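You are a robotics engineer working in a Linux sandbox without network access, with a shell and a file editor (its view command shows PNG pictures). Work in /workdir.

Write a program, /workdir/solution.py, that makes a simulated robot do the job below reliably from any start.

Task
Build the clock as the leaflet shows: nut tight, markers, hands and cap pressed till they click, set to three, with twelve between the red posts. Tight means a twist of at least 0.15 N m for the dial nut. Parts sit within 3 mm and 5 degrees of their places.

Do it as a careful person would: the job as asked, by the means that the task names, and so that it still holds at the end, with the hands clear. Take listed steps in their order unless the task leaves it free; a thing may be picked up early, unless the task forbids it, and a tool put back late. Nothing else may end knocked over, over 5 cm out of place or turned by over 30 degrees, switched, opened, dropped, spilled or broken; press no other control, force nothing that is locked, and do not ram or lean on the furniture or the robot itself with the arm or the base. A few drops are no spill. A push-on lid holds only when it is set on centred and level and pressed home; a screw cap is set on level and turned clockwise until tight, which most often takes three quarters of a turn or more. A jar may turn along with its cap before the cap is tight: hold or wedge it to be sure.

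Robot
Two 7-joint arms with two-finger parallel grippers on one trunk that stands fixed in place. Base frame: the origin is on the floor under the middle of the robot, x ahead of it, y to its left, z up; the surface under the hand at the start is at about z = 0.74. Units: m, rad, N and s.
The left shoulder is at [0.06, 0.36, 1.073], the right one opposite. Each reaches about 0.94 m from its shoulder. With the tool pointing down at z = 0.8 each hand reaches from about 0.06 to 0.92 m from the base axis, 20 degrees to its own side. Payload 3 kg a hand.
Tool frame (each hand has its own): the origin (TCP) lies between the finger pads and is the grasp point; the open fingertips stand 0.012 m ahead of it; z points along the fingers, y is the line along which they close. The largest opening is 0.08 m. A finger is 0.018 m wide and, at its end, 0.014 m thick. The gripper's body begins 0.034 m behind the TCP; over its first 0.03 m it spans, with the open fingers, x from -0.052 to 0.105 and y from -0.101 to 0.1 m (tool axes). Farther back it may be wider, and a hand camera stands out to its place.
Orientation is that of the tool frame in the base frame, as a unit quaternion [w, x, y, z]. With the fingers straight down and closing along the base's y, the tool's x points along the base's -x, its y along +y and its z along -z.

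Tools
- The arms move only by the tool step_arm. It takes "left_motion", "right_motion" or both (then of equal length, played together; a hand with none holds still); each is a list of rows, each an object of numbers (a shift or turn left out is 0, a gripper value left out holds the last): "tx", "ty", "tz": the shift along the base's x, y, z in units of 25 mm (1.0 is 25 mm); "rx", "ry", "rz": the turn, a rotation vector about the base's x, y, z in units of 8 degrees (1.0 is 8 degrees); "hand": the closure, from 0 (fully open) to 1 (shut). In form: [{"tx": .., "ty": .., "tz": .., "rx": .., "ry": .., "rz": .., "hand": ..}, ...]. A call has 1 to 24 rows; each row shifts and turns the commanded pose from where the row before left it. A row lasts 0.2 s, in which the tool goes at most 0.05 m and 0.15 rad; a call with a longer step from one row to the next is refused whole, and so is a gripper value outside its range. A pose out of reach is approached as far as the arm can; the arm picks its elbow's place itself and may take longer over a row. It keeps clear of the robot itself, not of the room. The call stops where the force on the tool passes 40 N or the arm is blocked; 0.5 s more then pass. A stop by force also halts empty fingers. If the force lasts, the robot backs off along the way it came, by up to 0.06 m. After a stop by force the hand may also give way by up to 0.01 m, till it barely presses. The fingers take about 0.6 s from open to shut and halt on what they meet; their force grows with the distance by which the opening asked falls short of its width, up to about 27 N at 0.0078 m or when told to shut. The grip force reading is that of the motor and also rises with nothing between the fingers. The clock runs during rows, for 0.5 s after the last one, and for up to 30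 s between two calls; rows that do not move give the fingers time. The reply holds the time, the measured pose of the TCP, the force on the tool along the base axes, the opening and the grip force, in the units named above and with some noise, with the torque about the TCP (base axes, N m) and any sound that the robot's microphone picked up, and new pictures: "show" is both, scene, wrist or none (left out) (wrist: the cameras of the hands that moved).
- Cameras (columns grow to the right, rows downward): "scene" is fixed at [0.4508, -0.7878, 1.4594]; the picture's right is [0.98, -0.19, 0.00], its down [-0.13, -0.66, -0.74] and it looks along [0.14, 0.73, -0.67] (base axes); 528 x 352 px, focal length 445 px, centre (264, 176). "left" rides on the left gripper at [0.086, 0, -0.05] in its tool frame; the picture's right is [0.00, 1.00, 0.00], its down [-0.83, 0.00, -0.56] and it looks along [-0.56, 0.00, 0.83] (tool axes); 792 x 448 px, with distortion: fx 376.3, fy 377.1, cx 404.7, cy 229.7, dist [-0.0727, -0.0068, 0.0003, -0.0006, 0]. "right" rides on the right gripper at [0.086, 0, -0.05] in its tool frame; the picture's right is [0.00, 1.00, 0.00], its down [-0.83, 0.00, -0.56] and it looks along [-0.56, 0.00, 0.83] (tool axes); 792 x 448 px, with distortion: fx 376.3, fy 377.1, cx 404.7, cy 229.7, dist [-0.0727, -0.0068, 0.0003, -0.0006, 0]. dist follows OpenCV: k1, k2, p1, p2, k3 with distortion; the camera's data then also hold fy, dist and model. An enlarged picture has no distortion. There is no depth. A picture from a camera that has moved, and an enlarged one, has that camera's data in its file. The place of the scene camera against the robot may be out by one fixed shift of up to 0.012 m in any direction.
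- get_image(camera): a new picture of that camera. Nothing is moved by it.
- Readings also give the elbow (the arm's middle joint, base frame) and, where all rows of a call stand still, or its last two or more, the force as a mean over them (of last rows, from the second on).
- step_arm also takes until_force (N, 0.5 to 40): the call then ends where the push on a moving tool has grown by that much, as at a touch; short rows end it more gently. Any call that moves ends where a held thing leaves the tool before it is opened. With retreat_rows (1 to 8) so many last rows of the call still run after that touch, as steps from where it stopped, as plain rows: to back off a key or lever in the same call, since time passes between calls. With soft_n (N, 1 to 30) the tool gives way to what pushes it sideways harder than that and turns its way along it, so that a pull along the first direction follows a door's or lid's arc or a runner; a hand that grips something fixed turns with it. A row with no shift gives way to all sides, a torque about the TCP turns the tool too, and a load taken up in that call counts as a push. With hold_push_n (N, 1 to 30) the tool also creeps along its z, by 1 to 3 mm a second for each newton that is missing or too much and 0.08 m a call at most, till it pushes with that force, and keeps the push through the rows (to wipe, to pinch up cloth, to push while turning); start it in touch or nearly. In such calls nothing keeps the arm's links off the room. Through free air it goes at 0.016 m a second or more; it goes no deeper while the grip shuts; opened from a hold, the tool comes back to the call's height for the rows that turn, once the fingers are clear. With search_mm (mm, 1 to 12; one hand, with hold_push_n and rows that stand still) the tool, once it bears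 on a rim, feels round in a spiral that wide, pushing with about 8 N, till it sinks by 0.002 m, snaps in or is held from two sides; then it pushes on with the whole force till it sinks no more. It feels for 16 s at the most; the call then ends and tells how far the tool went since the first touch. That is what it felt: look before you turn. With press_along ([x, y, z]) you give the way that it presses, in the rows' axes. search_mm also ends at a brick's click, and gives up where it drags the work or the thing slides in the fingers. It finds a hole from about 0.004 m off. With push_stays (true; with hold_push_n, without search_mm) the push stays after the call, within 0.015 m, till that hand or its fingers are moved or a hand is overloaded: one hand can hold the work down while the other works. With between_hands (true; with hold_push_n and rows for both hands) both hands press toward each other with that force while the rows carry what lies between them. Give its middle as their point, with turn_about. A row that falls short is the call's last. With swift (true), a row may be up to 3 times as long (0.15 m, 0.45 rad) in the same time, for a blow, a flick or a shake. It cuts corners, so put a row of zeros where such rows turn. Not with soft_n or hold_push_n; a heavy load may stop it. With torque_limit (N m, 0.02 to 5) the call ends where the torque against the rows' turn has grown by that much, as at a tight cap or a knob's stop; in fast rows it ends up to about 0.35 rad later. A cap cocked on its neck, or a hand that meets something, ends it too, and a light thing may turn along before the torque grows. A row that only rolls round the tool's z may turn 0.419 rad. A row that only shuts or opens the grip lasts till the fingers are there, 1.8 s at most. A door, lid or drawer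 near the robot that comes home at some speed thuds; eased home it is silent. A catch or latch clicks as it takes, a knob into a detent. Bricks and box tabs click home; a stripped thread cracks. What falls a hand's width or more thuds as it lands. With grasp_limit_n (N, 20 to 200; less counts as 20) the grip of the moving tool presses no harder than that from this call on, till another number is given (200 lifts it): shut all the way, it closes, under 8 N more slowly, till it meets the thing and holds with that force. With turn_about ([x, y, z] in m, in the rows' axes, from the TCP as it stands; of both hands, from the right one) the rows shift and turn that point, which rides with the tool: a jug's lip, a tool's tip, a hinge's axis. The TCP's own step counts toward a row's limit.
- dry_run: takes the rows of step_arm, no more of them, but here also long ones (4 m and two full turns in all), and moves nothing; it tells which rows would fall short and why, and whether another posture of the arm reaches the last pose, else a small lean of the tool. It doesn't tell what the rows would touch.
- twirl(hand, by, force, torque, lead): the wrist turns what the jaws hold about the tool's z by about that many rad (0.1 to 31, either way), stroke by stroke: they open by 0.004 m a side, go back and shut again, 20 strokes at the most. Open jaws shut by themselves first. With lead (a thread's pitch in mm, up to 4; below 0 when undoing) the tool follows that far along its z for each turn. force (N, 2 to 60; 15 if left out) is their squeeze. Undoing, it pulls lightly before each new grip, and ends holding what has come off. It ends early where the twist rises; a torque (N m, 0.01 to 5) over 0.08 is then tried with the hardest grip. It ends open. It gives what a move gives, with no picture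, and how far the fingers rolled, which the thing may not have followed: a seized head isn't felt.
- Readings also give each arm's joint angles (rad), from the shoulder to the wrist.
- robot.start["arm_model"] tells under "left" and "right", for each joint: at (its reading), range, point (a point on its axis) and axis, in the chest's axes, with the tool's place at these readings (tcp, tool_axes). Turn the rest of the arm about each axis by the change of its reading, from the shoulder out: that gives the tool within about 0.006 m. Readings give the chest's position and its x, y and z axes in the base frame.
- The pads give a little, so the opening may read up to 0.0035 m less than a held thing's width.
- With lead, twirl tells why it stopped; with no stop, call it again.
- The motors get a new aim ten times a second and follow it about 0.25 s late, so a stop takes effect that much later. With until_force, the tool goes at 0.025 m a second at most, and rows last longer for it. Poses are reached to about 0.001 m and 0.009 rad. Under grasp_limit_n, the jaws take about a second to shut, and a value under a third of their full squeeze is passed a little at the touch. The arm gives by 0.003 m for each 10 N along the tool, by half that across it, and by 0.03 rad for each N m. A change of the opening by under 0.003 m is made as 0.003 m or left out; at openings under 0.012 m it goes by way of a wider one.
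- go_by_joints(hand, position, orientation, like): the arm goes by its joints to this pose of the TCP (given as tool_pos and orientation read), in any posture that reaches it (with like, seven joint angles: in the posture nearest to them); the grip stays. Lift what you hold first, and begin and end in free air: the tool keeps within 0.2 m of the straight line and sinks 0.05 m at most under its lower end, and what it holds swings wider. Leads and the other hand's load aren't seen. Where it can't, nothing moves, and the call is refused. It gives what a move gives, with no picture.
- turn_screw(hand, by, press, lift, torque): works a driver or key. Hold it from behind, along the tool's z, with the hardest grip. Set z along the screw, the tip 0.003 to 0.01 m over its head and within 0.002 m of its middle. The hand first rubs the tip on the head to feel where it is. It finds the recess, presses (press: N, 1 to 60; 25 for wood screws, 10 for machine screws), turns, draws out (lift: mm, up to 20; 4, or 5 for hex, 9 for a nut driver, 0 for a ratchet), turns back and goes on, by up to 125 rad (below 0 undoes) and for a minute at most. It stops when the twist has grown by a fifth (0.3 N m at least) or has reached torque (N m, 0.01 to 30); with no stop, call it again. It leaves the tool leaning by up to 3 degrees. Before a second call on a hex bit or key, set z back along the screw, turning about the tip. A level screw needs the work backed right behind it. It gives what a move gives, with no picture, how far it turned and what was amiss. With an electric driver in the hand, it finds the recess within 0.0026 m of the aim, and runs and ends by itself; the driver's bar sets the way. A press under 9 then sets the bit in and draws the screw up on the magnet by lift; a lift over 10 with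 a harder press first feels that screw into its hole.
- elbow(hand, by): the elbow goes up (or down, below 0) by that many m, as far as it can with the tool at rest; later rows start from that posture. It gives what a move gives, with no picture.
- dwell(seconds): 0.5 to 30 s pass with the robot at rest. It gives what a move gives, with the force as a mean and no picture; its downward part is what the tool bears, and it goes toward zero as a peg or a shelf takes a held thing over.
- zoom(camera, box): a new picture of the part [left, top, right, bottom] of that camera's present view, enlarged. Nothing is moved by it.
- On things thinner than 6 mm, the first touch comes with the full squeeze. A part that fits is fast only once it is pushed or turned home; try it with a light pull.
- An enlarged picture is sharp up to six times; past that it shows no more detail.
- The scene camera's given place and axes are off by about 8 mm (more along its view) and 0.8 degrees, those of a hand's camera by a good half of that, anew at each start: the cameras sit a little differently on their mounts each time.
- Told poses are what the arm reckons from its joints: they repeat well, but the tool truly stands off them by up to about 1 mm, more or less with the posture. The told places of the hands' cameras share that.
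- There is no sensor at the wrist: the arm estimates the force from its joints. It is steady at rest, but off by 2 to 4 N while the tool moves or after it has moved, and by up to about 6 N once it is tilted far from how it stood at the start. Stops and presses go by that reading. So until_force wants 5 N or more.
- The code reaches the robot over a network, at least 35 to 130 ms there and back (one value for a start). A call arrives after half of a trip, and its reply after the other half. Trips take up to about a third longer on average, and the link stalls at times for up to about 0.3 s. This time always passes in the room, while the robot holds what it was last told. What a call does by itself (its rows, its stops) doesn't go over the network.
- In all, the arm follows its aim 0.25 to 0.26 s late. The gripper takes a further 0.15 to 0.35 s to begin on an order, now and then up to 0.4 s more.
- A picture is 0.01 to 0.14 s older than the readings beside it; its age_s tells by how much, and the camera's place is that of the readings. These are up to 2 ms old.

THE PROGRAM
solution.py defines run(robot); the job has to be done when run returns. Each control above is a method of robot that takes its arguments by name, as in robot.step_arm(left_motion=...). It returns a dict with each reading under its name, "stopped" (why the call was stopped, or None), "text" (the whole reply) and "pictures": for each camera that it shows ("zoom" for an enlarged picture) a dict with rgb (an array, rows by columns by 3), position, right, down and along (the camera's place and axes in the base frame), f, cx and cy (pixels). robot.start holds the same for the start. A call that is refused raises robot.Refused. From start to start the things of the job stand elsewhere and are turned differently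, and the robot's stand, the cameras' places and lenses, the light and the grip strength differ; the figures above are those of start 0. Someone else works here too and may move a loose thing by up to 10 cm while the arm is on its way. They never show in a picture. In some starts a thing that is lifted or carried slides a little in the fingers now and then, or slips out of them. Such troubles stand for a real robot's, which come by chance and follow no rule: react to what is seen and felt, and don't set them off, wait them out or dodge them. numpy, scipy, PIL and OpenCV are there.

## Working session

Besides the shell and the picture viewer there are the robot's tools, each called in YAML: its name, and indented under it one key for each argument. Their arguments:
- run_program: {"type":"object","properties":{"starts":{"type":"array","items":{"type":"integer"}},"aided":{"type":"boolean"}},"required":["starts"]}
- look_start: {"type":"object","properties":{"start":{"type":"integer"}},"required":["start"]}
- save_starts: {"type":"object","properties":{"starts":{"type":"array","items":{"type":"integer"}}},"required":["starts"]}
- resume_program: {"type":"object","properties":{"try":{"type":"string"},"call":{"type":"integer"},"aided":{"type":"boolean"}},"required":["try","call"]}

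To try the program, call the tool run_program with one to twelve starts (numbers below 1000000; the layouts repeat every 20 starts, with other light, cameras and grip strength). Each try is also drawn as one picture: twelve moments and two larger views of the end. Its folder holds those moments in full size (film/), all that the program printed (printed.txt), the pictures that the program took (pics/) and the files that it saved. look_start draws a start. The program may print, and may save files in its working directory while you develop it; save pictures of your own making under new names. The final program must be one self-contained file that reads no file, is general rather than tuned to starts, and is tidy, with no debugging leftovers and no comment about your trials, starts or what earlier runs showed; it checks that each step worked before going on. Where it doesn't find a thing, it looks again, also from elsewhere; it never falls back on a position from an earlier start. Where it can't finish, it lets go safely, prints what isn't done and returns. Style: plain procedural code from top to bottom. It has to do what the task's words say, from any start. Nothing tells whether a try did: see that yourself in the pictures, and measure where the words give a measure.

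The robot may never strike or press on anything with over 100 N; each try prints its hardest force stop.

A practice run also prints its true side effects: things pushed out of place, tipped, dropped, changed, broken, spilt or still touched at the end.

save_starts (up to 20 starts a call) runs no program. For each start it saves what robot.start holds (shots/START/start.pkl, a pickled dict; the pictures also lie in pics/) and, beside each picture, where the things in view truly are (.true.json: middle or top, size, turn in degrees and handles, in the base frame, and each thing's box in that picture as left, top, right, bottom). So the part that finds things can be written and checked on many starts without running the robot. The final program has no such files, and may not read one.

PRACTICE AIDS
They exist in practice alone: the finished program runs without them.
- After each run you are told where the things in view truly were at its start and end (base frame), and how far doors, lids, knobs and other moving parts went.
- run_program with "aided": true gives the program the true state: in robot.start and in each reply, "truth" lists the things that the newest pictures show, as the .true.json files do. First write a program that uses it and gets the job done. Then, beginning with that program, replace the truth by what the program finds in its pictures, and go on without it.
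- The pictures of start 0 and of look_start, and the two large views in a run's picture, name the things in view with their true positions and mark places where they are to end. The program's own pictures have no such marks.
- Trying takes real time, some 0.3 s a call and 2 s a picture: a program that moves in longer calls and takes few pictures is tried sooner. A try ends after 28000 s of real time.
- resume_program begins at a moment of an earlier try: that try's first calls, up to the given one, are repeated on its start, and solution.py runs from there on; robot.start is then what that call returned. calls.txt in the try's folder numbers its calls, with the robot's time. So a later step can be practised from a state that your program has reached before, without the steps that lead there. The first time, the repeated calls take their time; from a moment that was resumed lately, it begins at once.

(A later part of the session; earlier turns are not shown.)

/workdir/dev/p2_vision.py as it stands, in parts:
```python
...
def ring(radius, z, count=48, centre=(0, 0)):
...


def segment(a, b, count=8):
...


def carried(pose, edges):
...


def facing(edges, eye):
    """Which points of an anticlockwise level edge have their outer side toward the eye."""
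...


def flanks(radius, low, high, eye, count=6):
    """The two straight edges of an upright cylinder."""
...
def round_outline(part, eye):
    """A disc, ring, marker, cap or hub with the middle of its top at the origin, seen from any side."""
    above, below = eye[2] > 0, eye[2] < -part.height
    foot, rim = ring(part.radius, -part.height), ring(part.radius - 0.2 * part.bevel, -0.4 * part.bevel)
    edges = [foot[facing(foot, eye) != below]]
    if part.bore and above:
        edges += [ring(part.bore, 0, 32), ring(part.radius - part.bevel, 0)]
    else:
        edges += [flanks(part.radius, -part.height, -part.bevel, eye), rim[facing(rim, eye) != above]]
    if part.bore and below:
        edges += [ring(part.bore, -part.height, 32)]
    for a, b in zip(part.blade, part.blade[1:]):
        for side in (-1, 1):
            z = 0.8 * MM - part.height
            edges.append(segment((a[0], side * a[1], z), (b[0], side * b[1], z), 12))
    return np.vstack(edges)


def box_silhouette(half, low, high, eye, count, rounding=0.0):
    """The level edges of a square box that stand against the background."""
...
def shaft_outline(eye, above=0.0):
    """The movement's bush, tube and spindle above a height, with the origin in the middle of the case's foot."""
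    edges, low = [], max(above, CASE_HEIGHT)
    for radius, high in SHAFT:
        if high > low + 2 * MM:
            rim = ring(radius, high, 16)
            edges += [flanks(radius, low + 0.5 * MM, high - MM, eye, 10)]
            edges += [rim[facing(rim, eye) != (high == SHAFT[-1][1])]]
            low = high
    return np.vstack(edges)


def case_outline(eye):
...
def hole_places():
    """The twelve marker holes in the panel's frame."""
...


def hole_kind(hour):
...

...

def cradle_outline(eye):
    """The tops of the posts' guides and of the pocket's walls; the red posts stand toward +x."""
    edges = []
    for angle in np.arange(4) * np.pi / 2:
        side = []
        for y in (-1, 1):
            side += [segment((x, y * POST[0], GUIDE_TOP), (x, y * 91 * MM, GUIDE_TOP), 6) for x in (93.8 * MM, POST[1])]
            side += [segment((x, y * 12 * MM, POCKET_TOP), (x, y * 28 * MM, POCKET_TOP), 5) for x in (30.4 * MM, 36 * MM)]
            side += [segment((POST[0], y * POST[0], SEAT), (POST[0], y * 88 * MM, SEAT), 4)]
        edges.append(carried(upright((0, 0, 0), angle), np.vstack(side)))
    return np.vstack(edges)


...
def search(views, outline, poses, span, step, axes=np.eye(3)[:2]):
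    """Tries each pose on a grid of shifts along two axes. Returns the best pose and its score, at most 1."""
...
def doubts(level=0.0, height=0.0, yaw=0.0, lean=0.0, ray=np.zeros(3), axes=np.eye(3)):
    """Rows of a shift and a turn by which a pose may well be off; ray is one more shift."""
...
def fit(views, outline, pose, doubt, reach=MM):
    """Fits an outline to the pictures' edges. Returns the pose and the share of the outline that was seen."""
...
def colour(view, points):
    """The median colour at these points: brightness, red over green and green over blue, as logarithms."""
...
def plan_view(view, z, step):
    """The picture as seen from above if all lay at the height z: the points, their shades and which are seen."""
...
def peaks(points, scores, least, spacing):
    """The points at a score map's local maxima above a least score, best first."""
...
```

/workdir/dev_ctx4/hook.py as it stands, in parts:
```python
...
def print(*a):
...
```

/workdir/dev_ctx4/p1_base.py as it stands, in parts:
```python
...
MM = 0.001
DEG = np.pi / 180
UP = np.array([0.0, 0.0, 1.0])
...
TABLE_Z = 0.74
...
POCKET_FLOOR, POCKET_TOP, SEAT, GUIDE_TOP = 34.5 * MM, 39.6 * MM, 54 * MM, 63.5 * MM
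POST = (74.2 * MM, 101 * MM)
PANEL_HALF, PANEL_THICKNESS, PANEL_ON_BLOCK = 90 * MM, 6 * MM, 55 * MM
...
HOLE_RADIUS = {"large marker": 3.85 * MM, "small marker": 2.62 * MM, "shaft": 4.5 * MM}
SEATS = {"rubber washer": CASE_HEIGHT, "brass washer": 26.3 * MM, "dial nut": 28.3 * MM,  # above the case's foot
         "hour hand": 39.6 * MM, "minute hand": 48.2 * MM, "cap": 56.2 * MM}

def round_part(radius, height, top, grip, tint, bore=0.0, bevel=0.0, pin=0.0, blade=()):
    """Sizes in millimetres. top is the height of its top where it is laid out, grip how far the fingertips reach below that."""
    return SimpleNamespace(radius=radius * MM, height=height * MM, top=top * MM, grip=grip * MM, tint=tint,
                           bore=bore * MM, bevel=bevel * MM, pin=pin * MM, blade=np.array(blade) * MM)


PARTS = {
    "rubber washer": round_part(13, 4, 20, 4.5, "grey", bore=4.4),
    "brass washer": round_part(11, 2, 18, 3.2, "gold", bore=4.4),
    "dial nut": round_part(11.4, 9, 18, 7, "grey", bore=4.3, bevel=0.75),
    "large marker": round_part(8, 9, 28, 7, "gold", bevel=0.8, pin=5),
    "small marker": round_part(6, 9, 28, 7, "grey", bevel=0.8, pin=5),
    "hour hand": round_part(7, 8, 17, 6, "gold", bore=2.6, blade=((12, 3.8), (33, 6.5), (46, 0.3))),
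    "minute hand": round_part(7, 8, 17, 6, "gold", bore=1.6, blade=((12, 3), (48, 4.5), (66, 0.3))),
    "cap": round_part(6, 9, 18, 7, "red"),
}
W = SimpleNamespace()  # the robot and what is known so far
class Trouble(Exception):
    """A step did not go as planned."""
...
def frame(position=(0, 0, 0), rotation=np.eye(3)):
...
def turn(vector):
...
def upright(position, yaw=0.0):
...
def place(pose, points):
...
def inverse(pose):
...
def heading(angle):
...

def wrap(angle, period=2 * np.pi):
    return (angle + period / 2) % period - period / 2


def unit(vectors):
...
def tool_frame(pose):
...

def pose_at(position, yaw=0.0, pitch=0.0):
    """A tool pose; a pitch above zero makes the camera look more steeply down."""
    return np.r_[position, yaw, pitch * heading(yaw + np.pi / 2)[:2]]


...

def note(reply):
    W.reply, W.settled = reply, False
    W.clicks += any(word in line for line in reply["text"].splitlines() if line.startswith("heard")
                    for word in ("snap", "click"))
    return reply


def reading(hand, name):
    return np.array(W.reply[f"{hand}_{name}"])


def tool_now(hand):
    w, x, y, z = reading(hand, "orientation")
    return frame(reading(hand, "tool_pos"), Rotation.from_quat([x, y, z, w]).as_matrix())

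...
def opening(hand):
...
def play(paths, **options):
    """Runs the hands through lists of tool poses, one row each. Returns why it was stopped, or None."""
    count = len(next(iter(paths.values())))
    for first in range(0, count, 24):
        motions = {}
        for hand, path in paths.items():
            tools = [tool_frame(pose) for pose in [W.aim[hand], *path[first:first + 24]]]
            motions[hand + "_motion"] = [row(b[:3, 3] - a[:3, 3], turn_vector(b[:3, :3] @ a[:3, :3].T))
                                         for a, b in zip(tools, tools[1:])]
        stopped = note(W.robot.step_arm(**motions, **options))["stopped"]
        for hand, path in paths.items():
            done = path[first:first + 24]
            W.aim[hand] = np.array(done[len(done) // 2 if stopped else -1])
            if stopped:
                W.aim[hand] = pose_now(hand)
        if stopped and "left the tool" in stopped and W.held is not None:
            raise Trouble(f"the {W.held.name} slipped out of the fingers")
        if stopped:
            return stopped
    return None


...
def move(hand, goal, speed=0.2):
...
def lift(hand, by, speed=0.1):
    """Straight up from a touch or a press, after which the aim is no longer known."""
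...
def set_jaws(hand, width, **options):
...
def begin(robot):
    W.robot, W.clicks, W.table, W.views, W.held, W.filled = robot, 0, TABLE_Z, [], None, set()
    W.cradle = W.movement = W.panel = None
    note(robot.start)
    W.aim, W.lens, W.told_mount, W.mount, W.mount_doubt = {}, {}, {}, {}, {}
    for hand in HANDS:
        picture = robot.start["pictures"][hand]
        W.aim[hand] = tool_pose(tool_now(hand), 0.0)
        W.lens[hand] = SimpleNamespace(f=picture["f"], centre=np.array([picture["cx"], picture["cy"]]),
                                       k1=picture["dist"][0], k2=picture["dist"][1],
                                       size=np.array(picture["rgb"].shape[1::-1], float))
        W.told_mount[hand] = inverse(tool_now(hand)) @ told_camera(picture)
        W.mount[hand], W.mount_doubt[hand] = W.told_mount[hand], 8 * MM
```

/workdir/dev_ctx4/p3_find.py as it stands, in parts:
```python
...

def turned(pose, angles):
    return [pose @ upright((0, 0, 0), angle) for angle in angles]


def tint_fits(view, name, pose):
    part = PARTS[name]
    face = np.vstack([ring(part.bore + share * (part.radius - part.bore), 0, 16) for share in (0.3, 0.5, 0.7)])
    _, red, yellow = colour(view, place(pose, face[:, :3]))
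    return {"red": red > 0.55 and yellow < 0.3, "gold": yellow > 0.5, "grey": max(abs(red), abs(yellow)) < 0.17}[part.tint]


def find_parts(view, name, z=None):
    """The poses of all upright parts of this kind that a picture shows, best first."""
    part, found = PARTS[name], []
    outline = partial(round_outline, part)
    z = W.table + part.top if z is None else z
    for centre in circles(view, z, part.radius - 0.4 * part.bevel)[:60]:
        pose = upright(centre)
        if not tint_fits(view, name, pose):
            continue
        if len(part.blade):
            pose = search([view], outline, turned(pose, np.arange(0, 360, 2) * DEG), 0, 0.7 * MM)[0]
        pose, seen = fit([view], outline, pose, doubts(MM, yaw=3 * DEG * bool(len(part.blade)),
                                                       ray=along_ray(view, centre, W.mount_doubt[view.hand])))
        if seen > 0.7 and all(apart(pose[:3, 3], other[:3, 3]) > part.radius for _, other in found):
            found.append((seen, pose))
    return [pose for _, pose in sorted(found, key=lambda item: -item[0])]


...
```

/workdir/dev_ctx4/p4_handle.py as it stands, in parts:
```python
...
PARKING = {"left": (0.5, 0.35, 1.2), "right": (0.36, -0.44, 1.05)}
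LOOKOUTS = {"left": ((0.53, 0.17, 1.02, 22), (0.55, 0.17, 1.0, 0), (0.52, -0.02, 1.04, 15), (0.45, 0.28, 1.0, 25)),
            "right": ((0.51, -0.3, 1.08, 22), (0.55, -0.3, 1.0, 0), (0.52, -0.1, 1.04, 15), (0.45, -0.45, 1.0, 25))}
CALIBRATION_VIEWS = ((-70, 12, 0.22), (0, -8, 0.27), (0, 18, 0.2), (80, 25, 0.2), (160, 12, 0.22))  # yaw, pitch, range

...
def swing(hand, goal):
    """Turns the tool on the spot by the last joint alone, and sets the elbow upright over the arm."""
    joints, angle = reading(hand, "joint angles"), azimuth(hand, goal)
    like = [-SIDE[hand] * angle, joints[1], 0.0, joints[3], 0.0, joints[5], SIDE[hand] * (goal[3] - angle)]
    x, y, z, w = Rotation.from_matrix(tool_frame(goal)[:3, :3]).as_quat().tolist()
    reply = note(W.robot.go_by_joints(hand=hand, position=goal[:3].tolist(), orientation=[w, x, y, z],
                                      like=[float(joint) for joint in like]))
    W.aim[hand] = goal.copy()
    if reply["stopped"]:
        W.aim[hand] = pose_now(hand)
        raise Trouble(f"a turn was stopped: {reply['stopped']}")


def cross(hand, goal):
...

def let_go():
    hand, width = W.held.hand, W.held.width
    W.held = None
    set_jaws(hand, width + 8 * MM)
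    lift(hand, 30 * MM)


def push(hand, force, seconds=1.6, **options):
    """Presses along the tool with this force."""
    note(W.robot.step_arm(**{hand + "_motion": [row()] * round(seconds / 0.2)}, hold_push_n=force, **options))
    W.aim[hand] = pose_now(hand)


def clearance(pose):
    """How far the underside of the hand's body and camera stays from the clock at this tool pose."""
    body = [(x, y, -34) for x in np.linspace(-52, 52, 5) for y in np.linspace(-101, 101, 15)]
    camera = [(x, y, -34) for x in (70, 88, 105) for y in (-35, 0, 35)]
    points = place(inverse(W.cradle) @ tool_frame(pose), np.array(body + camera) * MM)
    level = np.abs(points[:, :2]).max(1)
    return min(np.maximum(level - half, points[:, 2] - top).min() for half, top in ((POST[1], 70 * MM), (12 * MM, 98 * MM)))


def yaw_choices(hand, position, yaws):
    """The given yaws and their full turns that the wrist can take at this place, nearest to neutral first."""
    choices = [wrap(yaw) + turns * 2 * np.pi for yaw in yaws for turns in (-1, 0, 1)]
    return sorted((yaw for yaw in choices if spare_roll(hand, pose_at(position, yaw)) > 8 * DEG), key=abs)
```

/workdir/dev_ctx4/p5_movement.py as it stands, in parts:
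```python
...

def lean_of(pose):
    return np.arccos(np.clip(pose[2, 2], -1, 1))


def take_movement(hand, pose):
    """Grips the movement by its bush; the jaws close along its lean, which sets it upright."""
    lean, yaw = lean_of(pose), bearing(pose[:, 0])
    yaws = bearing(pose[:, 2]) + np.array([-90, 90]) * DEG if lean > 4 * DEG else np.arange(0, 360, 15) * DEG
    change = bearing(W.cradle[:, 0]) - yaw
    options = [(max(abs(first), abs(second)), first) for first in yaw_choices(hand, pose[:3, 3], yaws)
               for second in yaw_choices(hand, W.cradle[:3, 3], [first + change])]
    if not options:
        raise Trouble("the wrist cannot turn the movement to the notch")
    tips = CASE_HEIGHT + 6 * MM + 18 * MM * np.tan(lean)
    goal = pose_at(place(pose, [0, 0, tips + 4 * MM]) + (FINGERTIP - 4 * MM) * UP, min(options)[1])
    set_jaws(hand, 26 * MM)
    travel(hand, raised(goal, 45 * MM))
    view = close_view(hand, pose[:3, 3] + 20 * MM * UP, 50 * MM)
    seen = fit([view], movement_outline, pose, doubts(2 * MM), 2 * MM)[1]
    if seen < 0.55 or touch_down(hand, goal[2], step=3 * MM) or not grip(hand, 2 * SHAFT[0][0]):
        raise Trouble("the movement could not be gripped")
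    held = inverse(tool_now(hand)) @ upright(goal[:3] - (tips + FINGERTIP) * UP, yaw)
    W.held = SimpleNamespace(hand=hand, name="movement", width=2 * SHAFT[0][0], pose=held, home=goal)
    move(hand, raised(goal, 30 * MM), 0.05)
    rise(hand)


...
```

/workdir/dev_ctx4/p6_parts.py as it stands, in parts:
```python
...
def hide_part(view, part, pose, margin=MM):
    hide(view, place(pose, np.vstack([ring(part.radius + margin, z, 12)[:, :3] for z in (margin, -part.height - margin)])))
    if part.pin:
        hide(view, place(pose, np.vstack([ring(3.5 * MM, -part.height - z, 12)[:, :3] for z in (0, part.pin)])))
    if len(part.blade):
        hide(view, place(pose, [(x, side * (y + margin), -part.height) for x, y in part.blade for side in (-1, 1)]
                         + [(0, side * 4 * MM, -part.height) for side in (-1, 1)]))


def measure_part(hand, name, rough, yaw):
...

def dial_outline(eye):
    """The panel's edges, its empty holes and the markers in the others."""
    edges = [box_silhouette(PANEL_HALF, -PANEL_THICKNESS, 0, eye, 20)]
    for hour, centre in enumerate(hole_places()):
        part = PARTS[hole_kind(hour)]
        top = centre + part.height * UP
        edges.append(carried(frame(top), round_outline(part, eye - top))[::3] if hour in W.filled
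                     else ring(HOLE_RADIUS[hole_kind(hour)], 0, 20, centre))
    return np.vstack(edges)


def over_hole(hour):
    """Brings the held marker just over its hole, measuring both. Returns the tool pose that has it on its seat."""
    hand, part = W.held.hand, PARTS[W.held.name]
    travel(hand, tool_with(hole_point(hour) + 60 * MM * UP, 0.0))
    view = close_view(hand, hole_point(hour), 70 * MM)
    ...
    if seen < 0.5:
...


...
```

View /workdir/tmp/a.png

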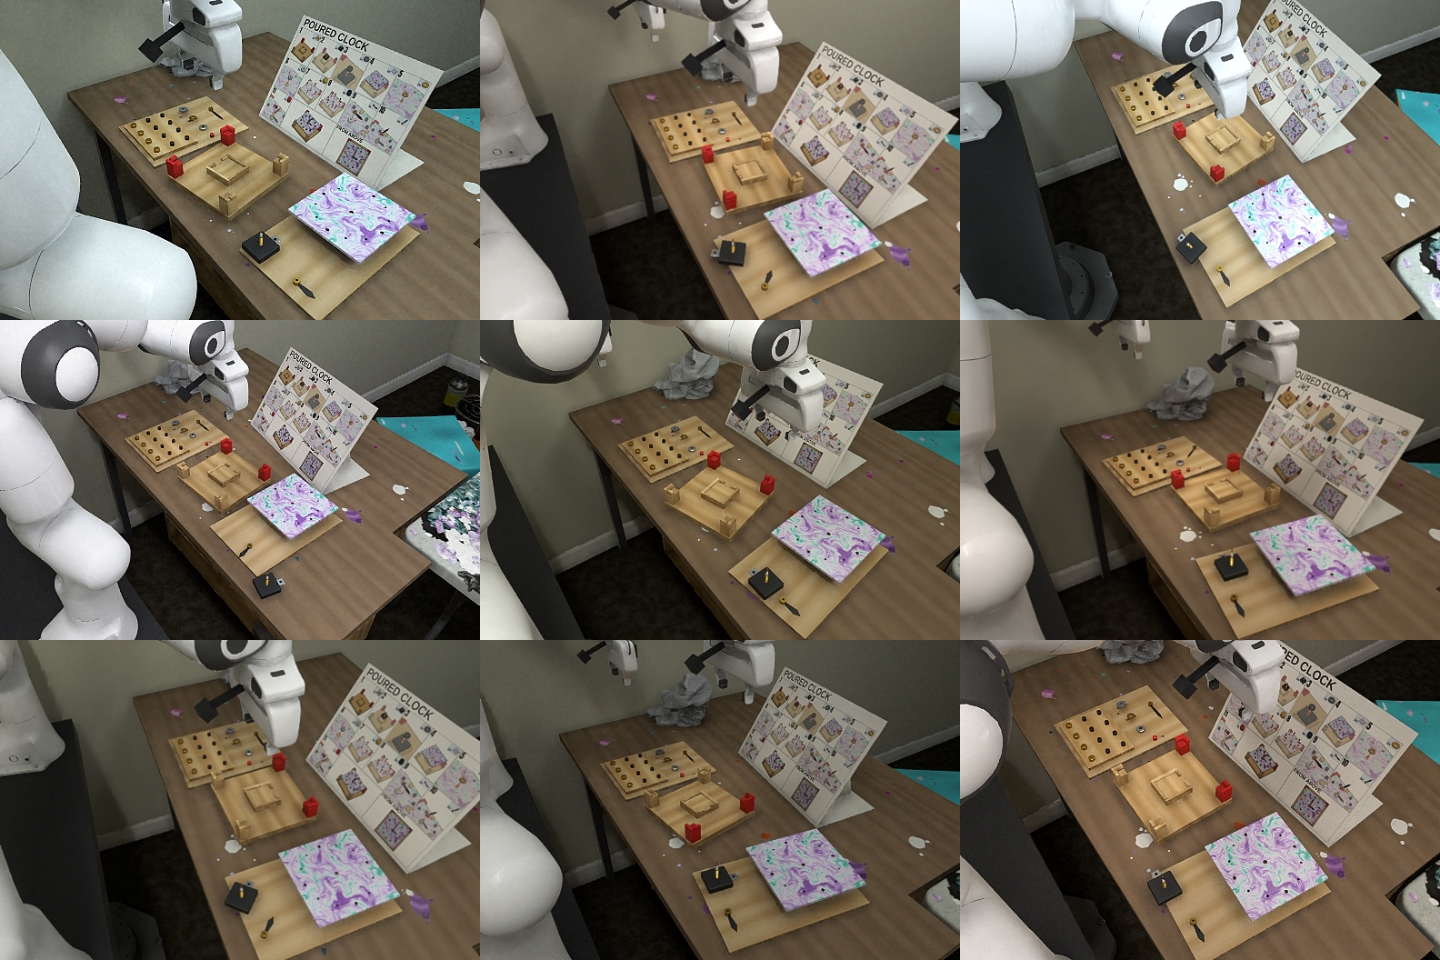

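```bash
cd /workdir; python3 - <<'E'
def sub(path, old, new, count=1):
    s=open(path).read()
    assert old in s, (path, old[:60])
    open(path,'w').write(s.replace(old,new,count))
def between(path, a, b, new):
    s=open(path).read(); i=s.index(a); j=s.index(b,i+1) if b else len(s)
    open(path,'w').write(s[:i]+new+s[j:])
open('dev/ed.py','w').write('''def sub(path, old, new, count=1):
    path='/workdir/dev/'+path; s=open(path).read()
    assert old in s, (path, old[:60])
    open(path,'w').write(s.replace(old,new,count))
def between(path, a, b, new):
    path='/workdir/dev/'+path; s=open(path).read(); i=s.index(a); j=s.index(b,i+1) if b else len(s)
    open(path,'w').write(s[:i]+new+s[j:])
''')
E
cat > tmp/e1.py <<'E'
exec(open('/workdir/dev/ed.py').read())
P1,P2,P3,P4,P5,P6,P7,P9='p1_base.py p2_vision.py p3_find.py p4_handle.py p5_movement.py p6_parts.py p7_panel.py p9_run.py'.split()
sub(P1,'round_part(11.4, 9, 18, 7,','round_part(11.4, 9, 18, 7.8,')
sub(P1,'round_part(8, 9, 28, 7, "gold", bevel=0.8, pin=5)','round_part(8, 9, 28, 7.8, "gold", bevel=0.8, pin=(3.7, 5))')
sub(P1,'round_part(6, 9, 28, 7, "grey", bevel=0.8, pin=5)','round_part(6, 9, 28, 7.8, "dark", bevel=0.8, pin=(2.45, 5))')
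sub(P1,'4.5, "grey", bore=4.4','4.5, "dark", bore=4.4')
sub(P1,'round_part(7, 8, 17, 6,','round_part(7, 8, 17, 6.8,',2)
sub(P1,'round_part(6, 9, 18, 7, "red")','round_part(6, 9, 18, 7.5, "red")')
sub(P1,'bevel=0.0, pin=0.0, blade','bevel=0.0, pin=(0, 0), blade')
sub(P1,'pin=pin * MM, blade','pin_radius=pin[0] * MM, pin=pin[1] * MM,\n                           blade')
between(P1,'def note(reply)','def reading','''def note(reply):
    """Keeps a reply, counts the clicks in it and notices when a held thing is gone."""
    before, W.reply, W.settled = W.reply, reply, False
    W.clicks += any(word in line for line in reply["text"].splitlines() if line.startswith("heard")
                    for word in ("snap", "click"))
    if W.held is not None:
        hand, name = W.held.hand, W.held.name
        if opening(hand) < W.held.opening - W.held.give or "left the tool" in (reply["stopped"] or ""):
            W.held, W.lost = None, (before[hand + "_tool_pos"] + reading(hand, "tool_pos")) / 2
            raise Trouble(f"the {name} slipped out of the fingers")
    return reply


''')
sub(P1,'''        if stopped and "left the tool" in stopped and W.held is not None:
            raise Trouble(f"the {W.held.name} slipped out of the fingers")
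''','')
sub(P1,'''    W.robot, W.clicks, W.table, W.views, W.held, W.filled = robot, 0, TABLE_Z, [], None, set()
    W.cradle = W.movement = W.panel = None
    note(robot.start)
''','''    W.robot, W.reply, W.settled, W.clicks, W.table = robot, robot.start, False, 0, TABLE_Z
    W.cradle = W.movement = W.panel = W.held = W.lost = None
    W.views, W.homes, W.filled, W.panel_seated = [], {}, set(), False
''')
sub(P1,'def wrap(angle','''def lean_of(pose):
    return np.arccos(np.clip(pose[2, 2], -1, 1))


def tipped(pose, vector, pivot):
    """A pose turned by a rotation vector about one of its own points."""
    point = place(pose, pivot)
    return frame(point, turn(vector)) @ frame(-point) @ pose


def wrap(angle''')
between(P5,'def lean_of','def take_movement','')
sub(P1,'def pose_at(position, yaw=0.0, pitch=0.0):','def pose_at(position, yaw=0.0, pitch=0.0):')

sub(P2,'''    for a, b in zip(part.blade''','''    if part.pin:
        end = -part.height - part.pin
        tip = ring(part.pin_radius - 0.5 * MM, end, 16)
        pin = np.vstack([flanks(part.pin_radius, end + MM, -part.height, eye, 4), tip[facing(tip, eye) != (eye[2] < end)]])
        crossings = pin[:, :3] + (eye - pin[:, :3]) * ((part.height + pin[:, 2]) / (pin[:, 2] - eye[2]))[:, None]
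        edges.append(pin[below | (np.hypot(*crossings[:, :2].T) > part.radius + 0.5 * MM)])
    for a, b in zip(part.blade''')
sub(P2,'''            low = high
    return np.vstack(edges)''','''            low = high
    if above >= SEATS["cap"]:
        edges.append(ring(PARTS["minute hand"].radius, above, 32))
    return np.vstack(edges)''')
between(P2,'def cradle_outline','    """The tops of the posts','''def dial_outline(eye):
    """The panel's edges, its empty holes and the markers in the others."""
    edges = [box_silhouette(PANEL_HALF, -PANEL_THICKNESS, 0, eye, 20)]
    for hour, centre in enumerate(hole_places()):
        part = PARTS[hole_kind(hour)]
        top = centre + part.height * UP
        edges.append(carried(frame(top), round_outline(part, eye - top))[::3] if hour in W.filled
                     else ring(HOLE_RADIUS[hole_kind(hour)], 0, 20, centre))
    return np.vstack(edges)


def cradle_outline(eye):
''')
between(P2,'''            side += [segment((x, y * 12''','''        edges.append(carried(upright((0, 0, 0), angle), np.vstack(side)''','''            if not W.panel_seated:
                side += [segment((x, y * 12 * MM, POCKET_TOP), (x, y * 28 * MM, POCKET_TOP), 5) for x in (30.4 * MM, 36 * MM)]
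                side += [segment((POST[0], y * POST[0], SEAT), (POST[0], y * 88 * MM, SEAT), 4)]
        if W.panel_seated:
            side += [segment(*[(PANEL_HALF, y, SEAT + PANEL_THICKNESS) for y in (-POST[0], POST[0])], 16)]
''')
between(P6,'def dial_outline','def over_hole','')

between(P3,'def tint_fits','def find_parts','''def tinted(tint, red, yellow):
    """Whether colours, given as the logarithms of red over green and green over blue, have this tint."""
    if tint == "red":
        return (red > 0.55) & (yellow < 0.3)
    return yellow > 0.5 if tint == "gold" else np.maximum(np.abs(red), np.abs(yellow)) < 0.17


def tint_fits(view, name, pose):
    part = PARTS[name]
    depth = 0 if lean_of(pose) < 20 * DEG else part.height / 2
    face = np.vstack([ring(part.bore + share * (part.radius - part.bore), -depth, 16) for share in (0.3, 0.5, 0.7)])
    return tinted(part.tint, *colour(view, place(pose, face[:, :3]))[1:])


def find_patches(view, name, z):
    """The places at the height z where a picture has a patch of a part's tint and size, best first."""
    part = PARTS[name]
    points, shade, clear = plan_view(view, z, MM)
    shade = cv2.GaussianBlur(shade, (0, 0), 1)
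    size = part.radius / MM
    alike = tinted(part.tint, shade[..., 0] - shade[..., 1], shade[..., 1] - shade[..., 2]) & (clear > 0)
    if part.tint == "dark":
        alike &= cv2.morphologyEx(shade.mean(2), cv2.MORPH_BLACKHAT, np.ones((4 * int(size) + 1,) * 2, np.uint8)) > 0.25
    alike = np.float32(alike)
    scores = cv2.GaussianBlur(alike, (0, 0), 0.6 * size) - cv2.GaussianBlur(alike, (0, 0), 1.5 * size)
    return peaks(points, scores, 0.28, 2 * int(size) + 1)


def resting_poses(part, middle):
    """The ways in which a part may lie with its middle at this point."""
    pose, pivot = frame(middle + part.height / 2 * UP), -part.height / 2 * UP
    leans = (15, 30, 45, 60, 75, 90, 105) if part.height > 5 * MM else (12, 24, 36)
    return [pose, tipped(pose, [np.pi, 0, 0], pivot)] + [tipped(pose, lean * DEG * axis, pivot) for lean in leans
                                                          for axis in heading(np.arange(0, 360, 15) * DEG)]


def fit_stray(views, name, rough):
    """A part in any attitude near a point, from two pictures. Returns its pose and the share of its outline that was seen."""
    part = PARTS[name]
    body = SimpleNamespace(**{**vars(part), "blade": ()})
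    outline, best, best_seen = partial(round_outline, body), frame(rough), 0.0
    ray = unit(rough - views[0].camera[:3, 3])
    middle = middle_of(part, search(views[:1], outline, resting_poses(part, rough)[::5], 12 * MM, MM)[0])
    axes = [3 * ray, 0.3 * views[0].camera[:3, 0]]
    middle = middle_of(part, search(views[1:], outline, resting_poses(part, middle)[::5], 8 * MM, 0.5 * MM, axes)[0])
    tries = [search(views, outline, [frame(up * UP) @ pose for up in (-1.2 * MM, 0, 1.2 * MM)], 2.4 * MM, 0.6 * MM)
             for pose in resting_poses(part, middle)]
    for pose, _ in sorted(tries, key=lambda item: -item[1])[:8]:
        pose = fit(views, outline, pose, doubts(MM, MM, lean=8 * DEG, axes=pose[:3, :3]))[0]
        if len(part.blade):
            pose = search(views, partial(round_outline, part), turned(pose, np.arange(0, 360, 2) * DEG), 0, 0.7 * MM)[0]
        doubt = doubts(MM, MM, 3 * DEG * bool(len(part.blade)), 5 * DEG, axes=pose[:3, :3])
        pose, seen = fit(views, partial(round_outline, part), pose, doubt, 0.6 * MM)
        if seen > best_seen:
            best, best_seen = pose, seen
    return best, best_seen


''')
sub(P3,'def turned(pose, angles):','''def middle_of(part, pose):
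    return place(pose, -part.height / 2 * UP)


def turned(pose, angles):''')

between(P4,'LOOKOUTS =','CALIBRATION_VIEWS','''LOOKOUTS = {"left": ((0.53, 0.17, 1.02, 22), (0.42, 0.17, 1.02, 22), (0.6, 0.2, 1.02, 15), (0.48, -0.04, 1.04, 22)),
            "right": ((0.51, -0.3, 1.08, 22), (0.42, -0.33, 1.02, 22), (0.6, -0.35, 1.02, 15), (0.48, -0.1, 1.04, 22))}
''')
sub(P4,'''    reply = note(W.robot.go_by_joints(hand=hand, position=goal[:3].tolist(), orientation=[w, x, y, z],
                                      like=[float(joint) for joint in like]))
    W.aim''','''    try:
        reply = note(W.robot.go_by_joints(hand=hand, position=goal[:3].tolist(), orientation=[w, x, y, z],
                                          like=[float(joint) for joint in like]))
    except W.robot.Refused:
        print("   swing refused", hand, goal, joints)
        move(hand, goal)
        return
    W.aim''')
between(P4,'def let_go','def push','''def hold(hand, name, pose):
    """Notes that the jaws have gripped a thing that stands at this pose."""
    W.held = SimpleNamespace(hand=hand, name=name, pose=inverse(tool_now(hand)) @ pose, opening=opening(hand),
                             give=1.3 * MM if name == "rubber washer" else 2.5 * MM, spoiled=False)


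def let_go(room=10 * MM):
    hand, W.held = W.held.hand, None
    set_jaws(hand, opening(hand) + room)
    lift(hand, 30 * MM)


''')
between(P4,'def clearance','def yaw_choices','''def clearance(pose, floor):
    """How far the hand's body and camera stay from the clock and from a level floor at this tool pose."""
    body = [(x, y, -34) for x in np.linspace(-52, 52, 5) for y in np.linspace(-101, 101, 15)]
    camera = [(x, y, -34) for x in (70, 88, 105) for y in (-35, 0, 35)]
    points = place(tool_frame(pose), np.array(body + camera) * MM)
    local = place(inverse(W.cradle), points)
    level = np.abs(local[:, :2]).max(1)
    return min(points[:, 2].min() - floor, *(np.maximum(level - half, local[:, 2] - top).min()
                                             for half, top in ((POST[1], 70 * MM), (12 * MM, 98 * MM))))


''')
E
python3 tmp/e1.py; grep -n "W.held" dev/p5_movement.py dev/p9_run.py | cut -c1-170; grep -n "tint ==\|\"grey\"" dev/p*.py | cut -c1-120
```

```text
dev/p5_movement.py:60:    W.held = SimpleNamespace(hand=hand, name="movement", width=2 * SHAFT[0][0], pose=held, home=goal)
dev/p5_movement.py:67:    hand, held = W.held.hand, W.held.pose
dev/p5_movement.py:74:    if not holds(hand, W.held.width):
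dev/p5_movement.py:77:        W.held.pose = inverse(view.tool) @ pose
dev/p5_movement.py:82:    hand = W.held.hand
dev/p5_movement.py:83:    pose = tool_pose(goal @ inverse(W.held.pose), 0.0)
dev/p5_movement.py:105:    hand = W.held.hand
dev/p5_movement.py:110:    hide(view, place(view.tool @ W.held.pose, corners))
dev/p5_movement.py:125:    pose = locate_movement(hand) if W.held is None else None
dev/p5_movement.py:127:        if W.held is None:
dev/p9_run.py:8:    if W.held is not None and not holds(W.held.hand, W.held.width):
dev/p9_run.py:9:        W.held = None
dev/p9_run.py:13:        if W.aim[hand][2] < W.table + CARRY - 3 * MM and (W.held is None or W.held.hand != hand):
dev/p9_run.py:17:        measure_cradle(W.held.hand if W.held else "left")
dev/p1_base.py:48:    "dial nut": round_part(11.4, 9, 18, 7.8, "grey", bore=4.3, bevel=0.75),
dev/p3_find.py:15:    if tint == "red":
dev/p3_find.py:17:    return yellow > 0.5 if tint == "gold" else np.maximum(np.abs(red), np.abs(yellow)) < 0.17
dev/p3_find.py:34:    if part.tint == "dark":
```

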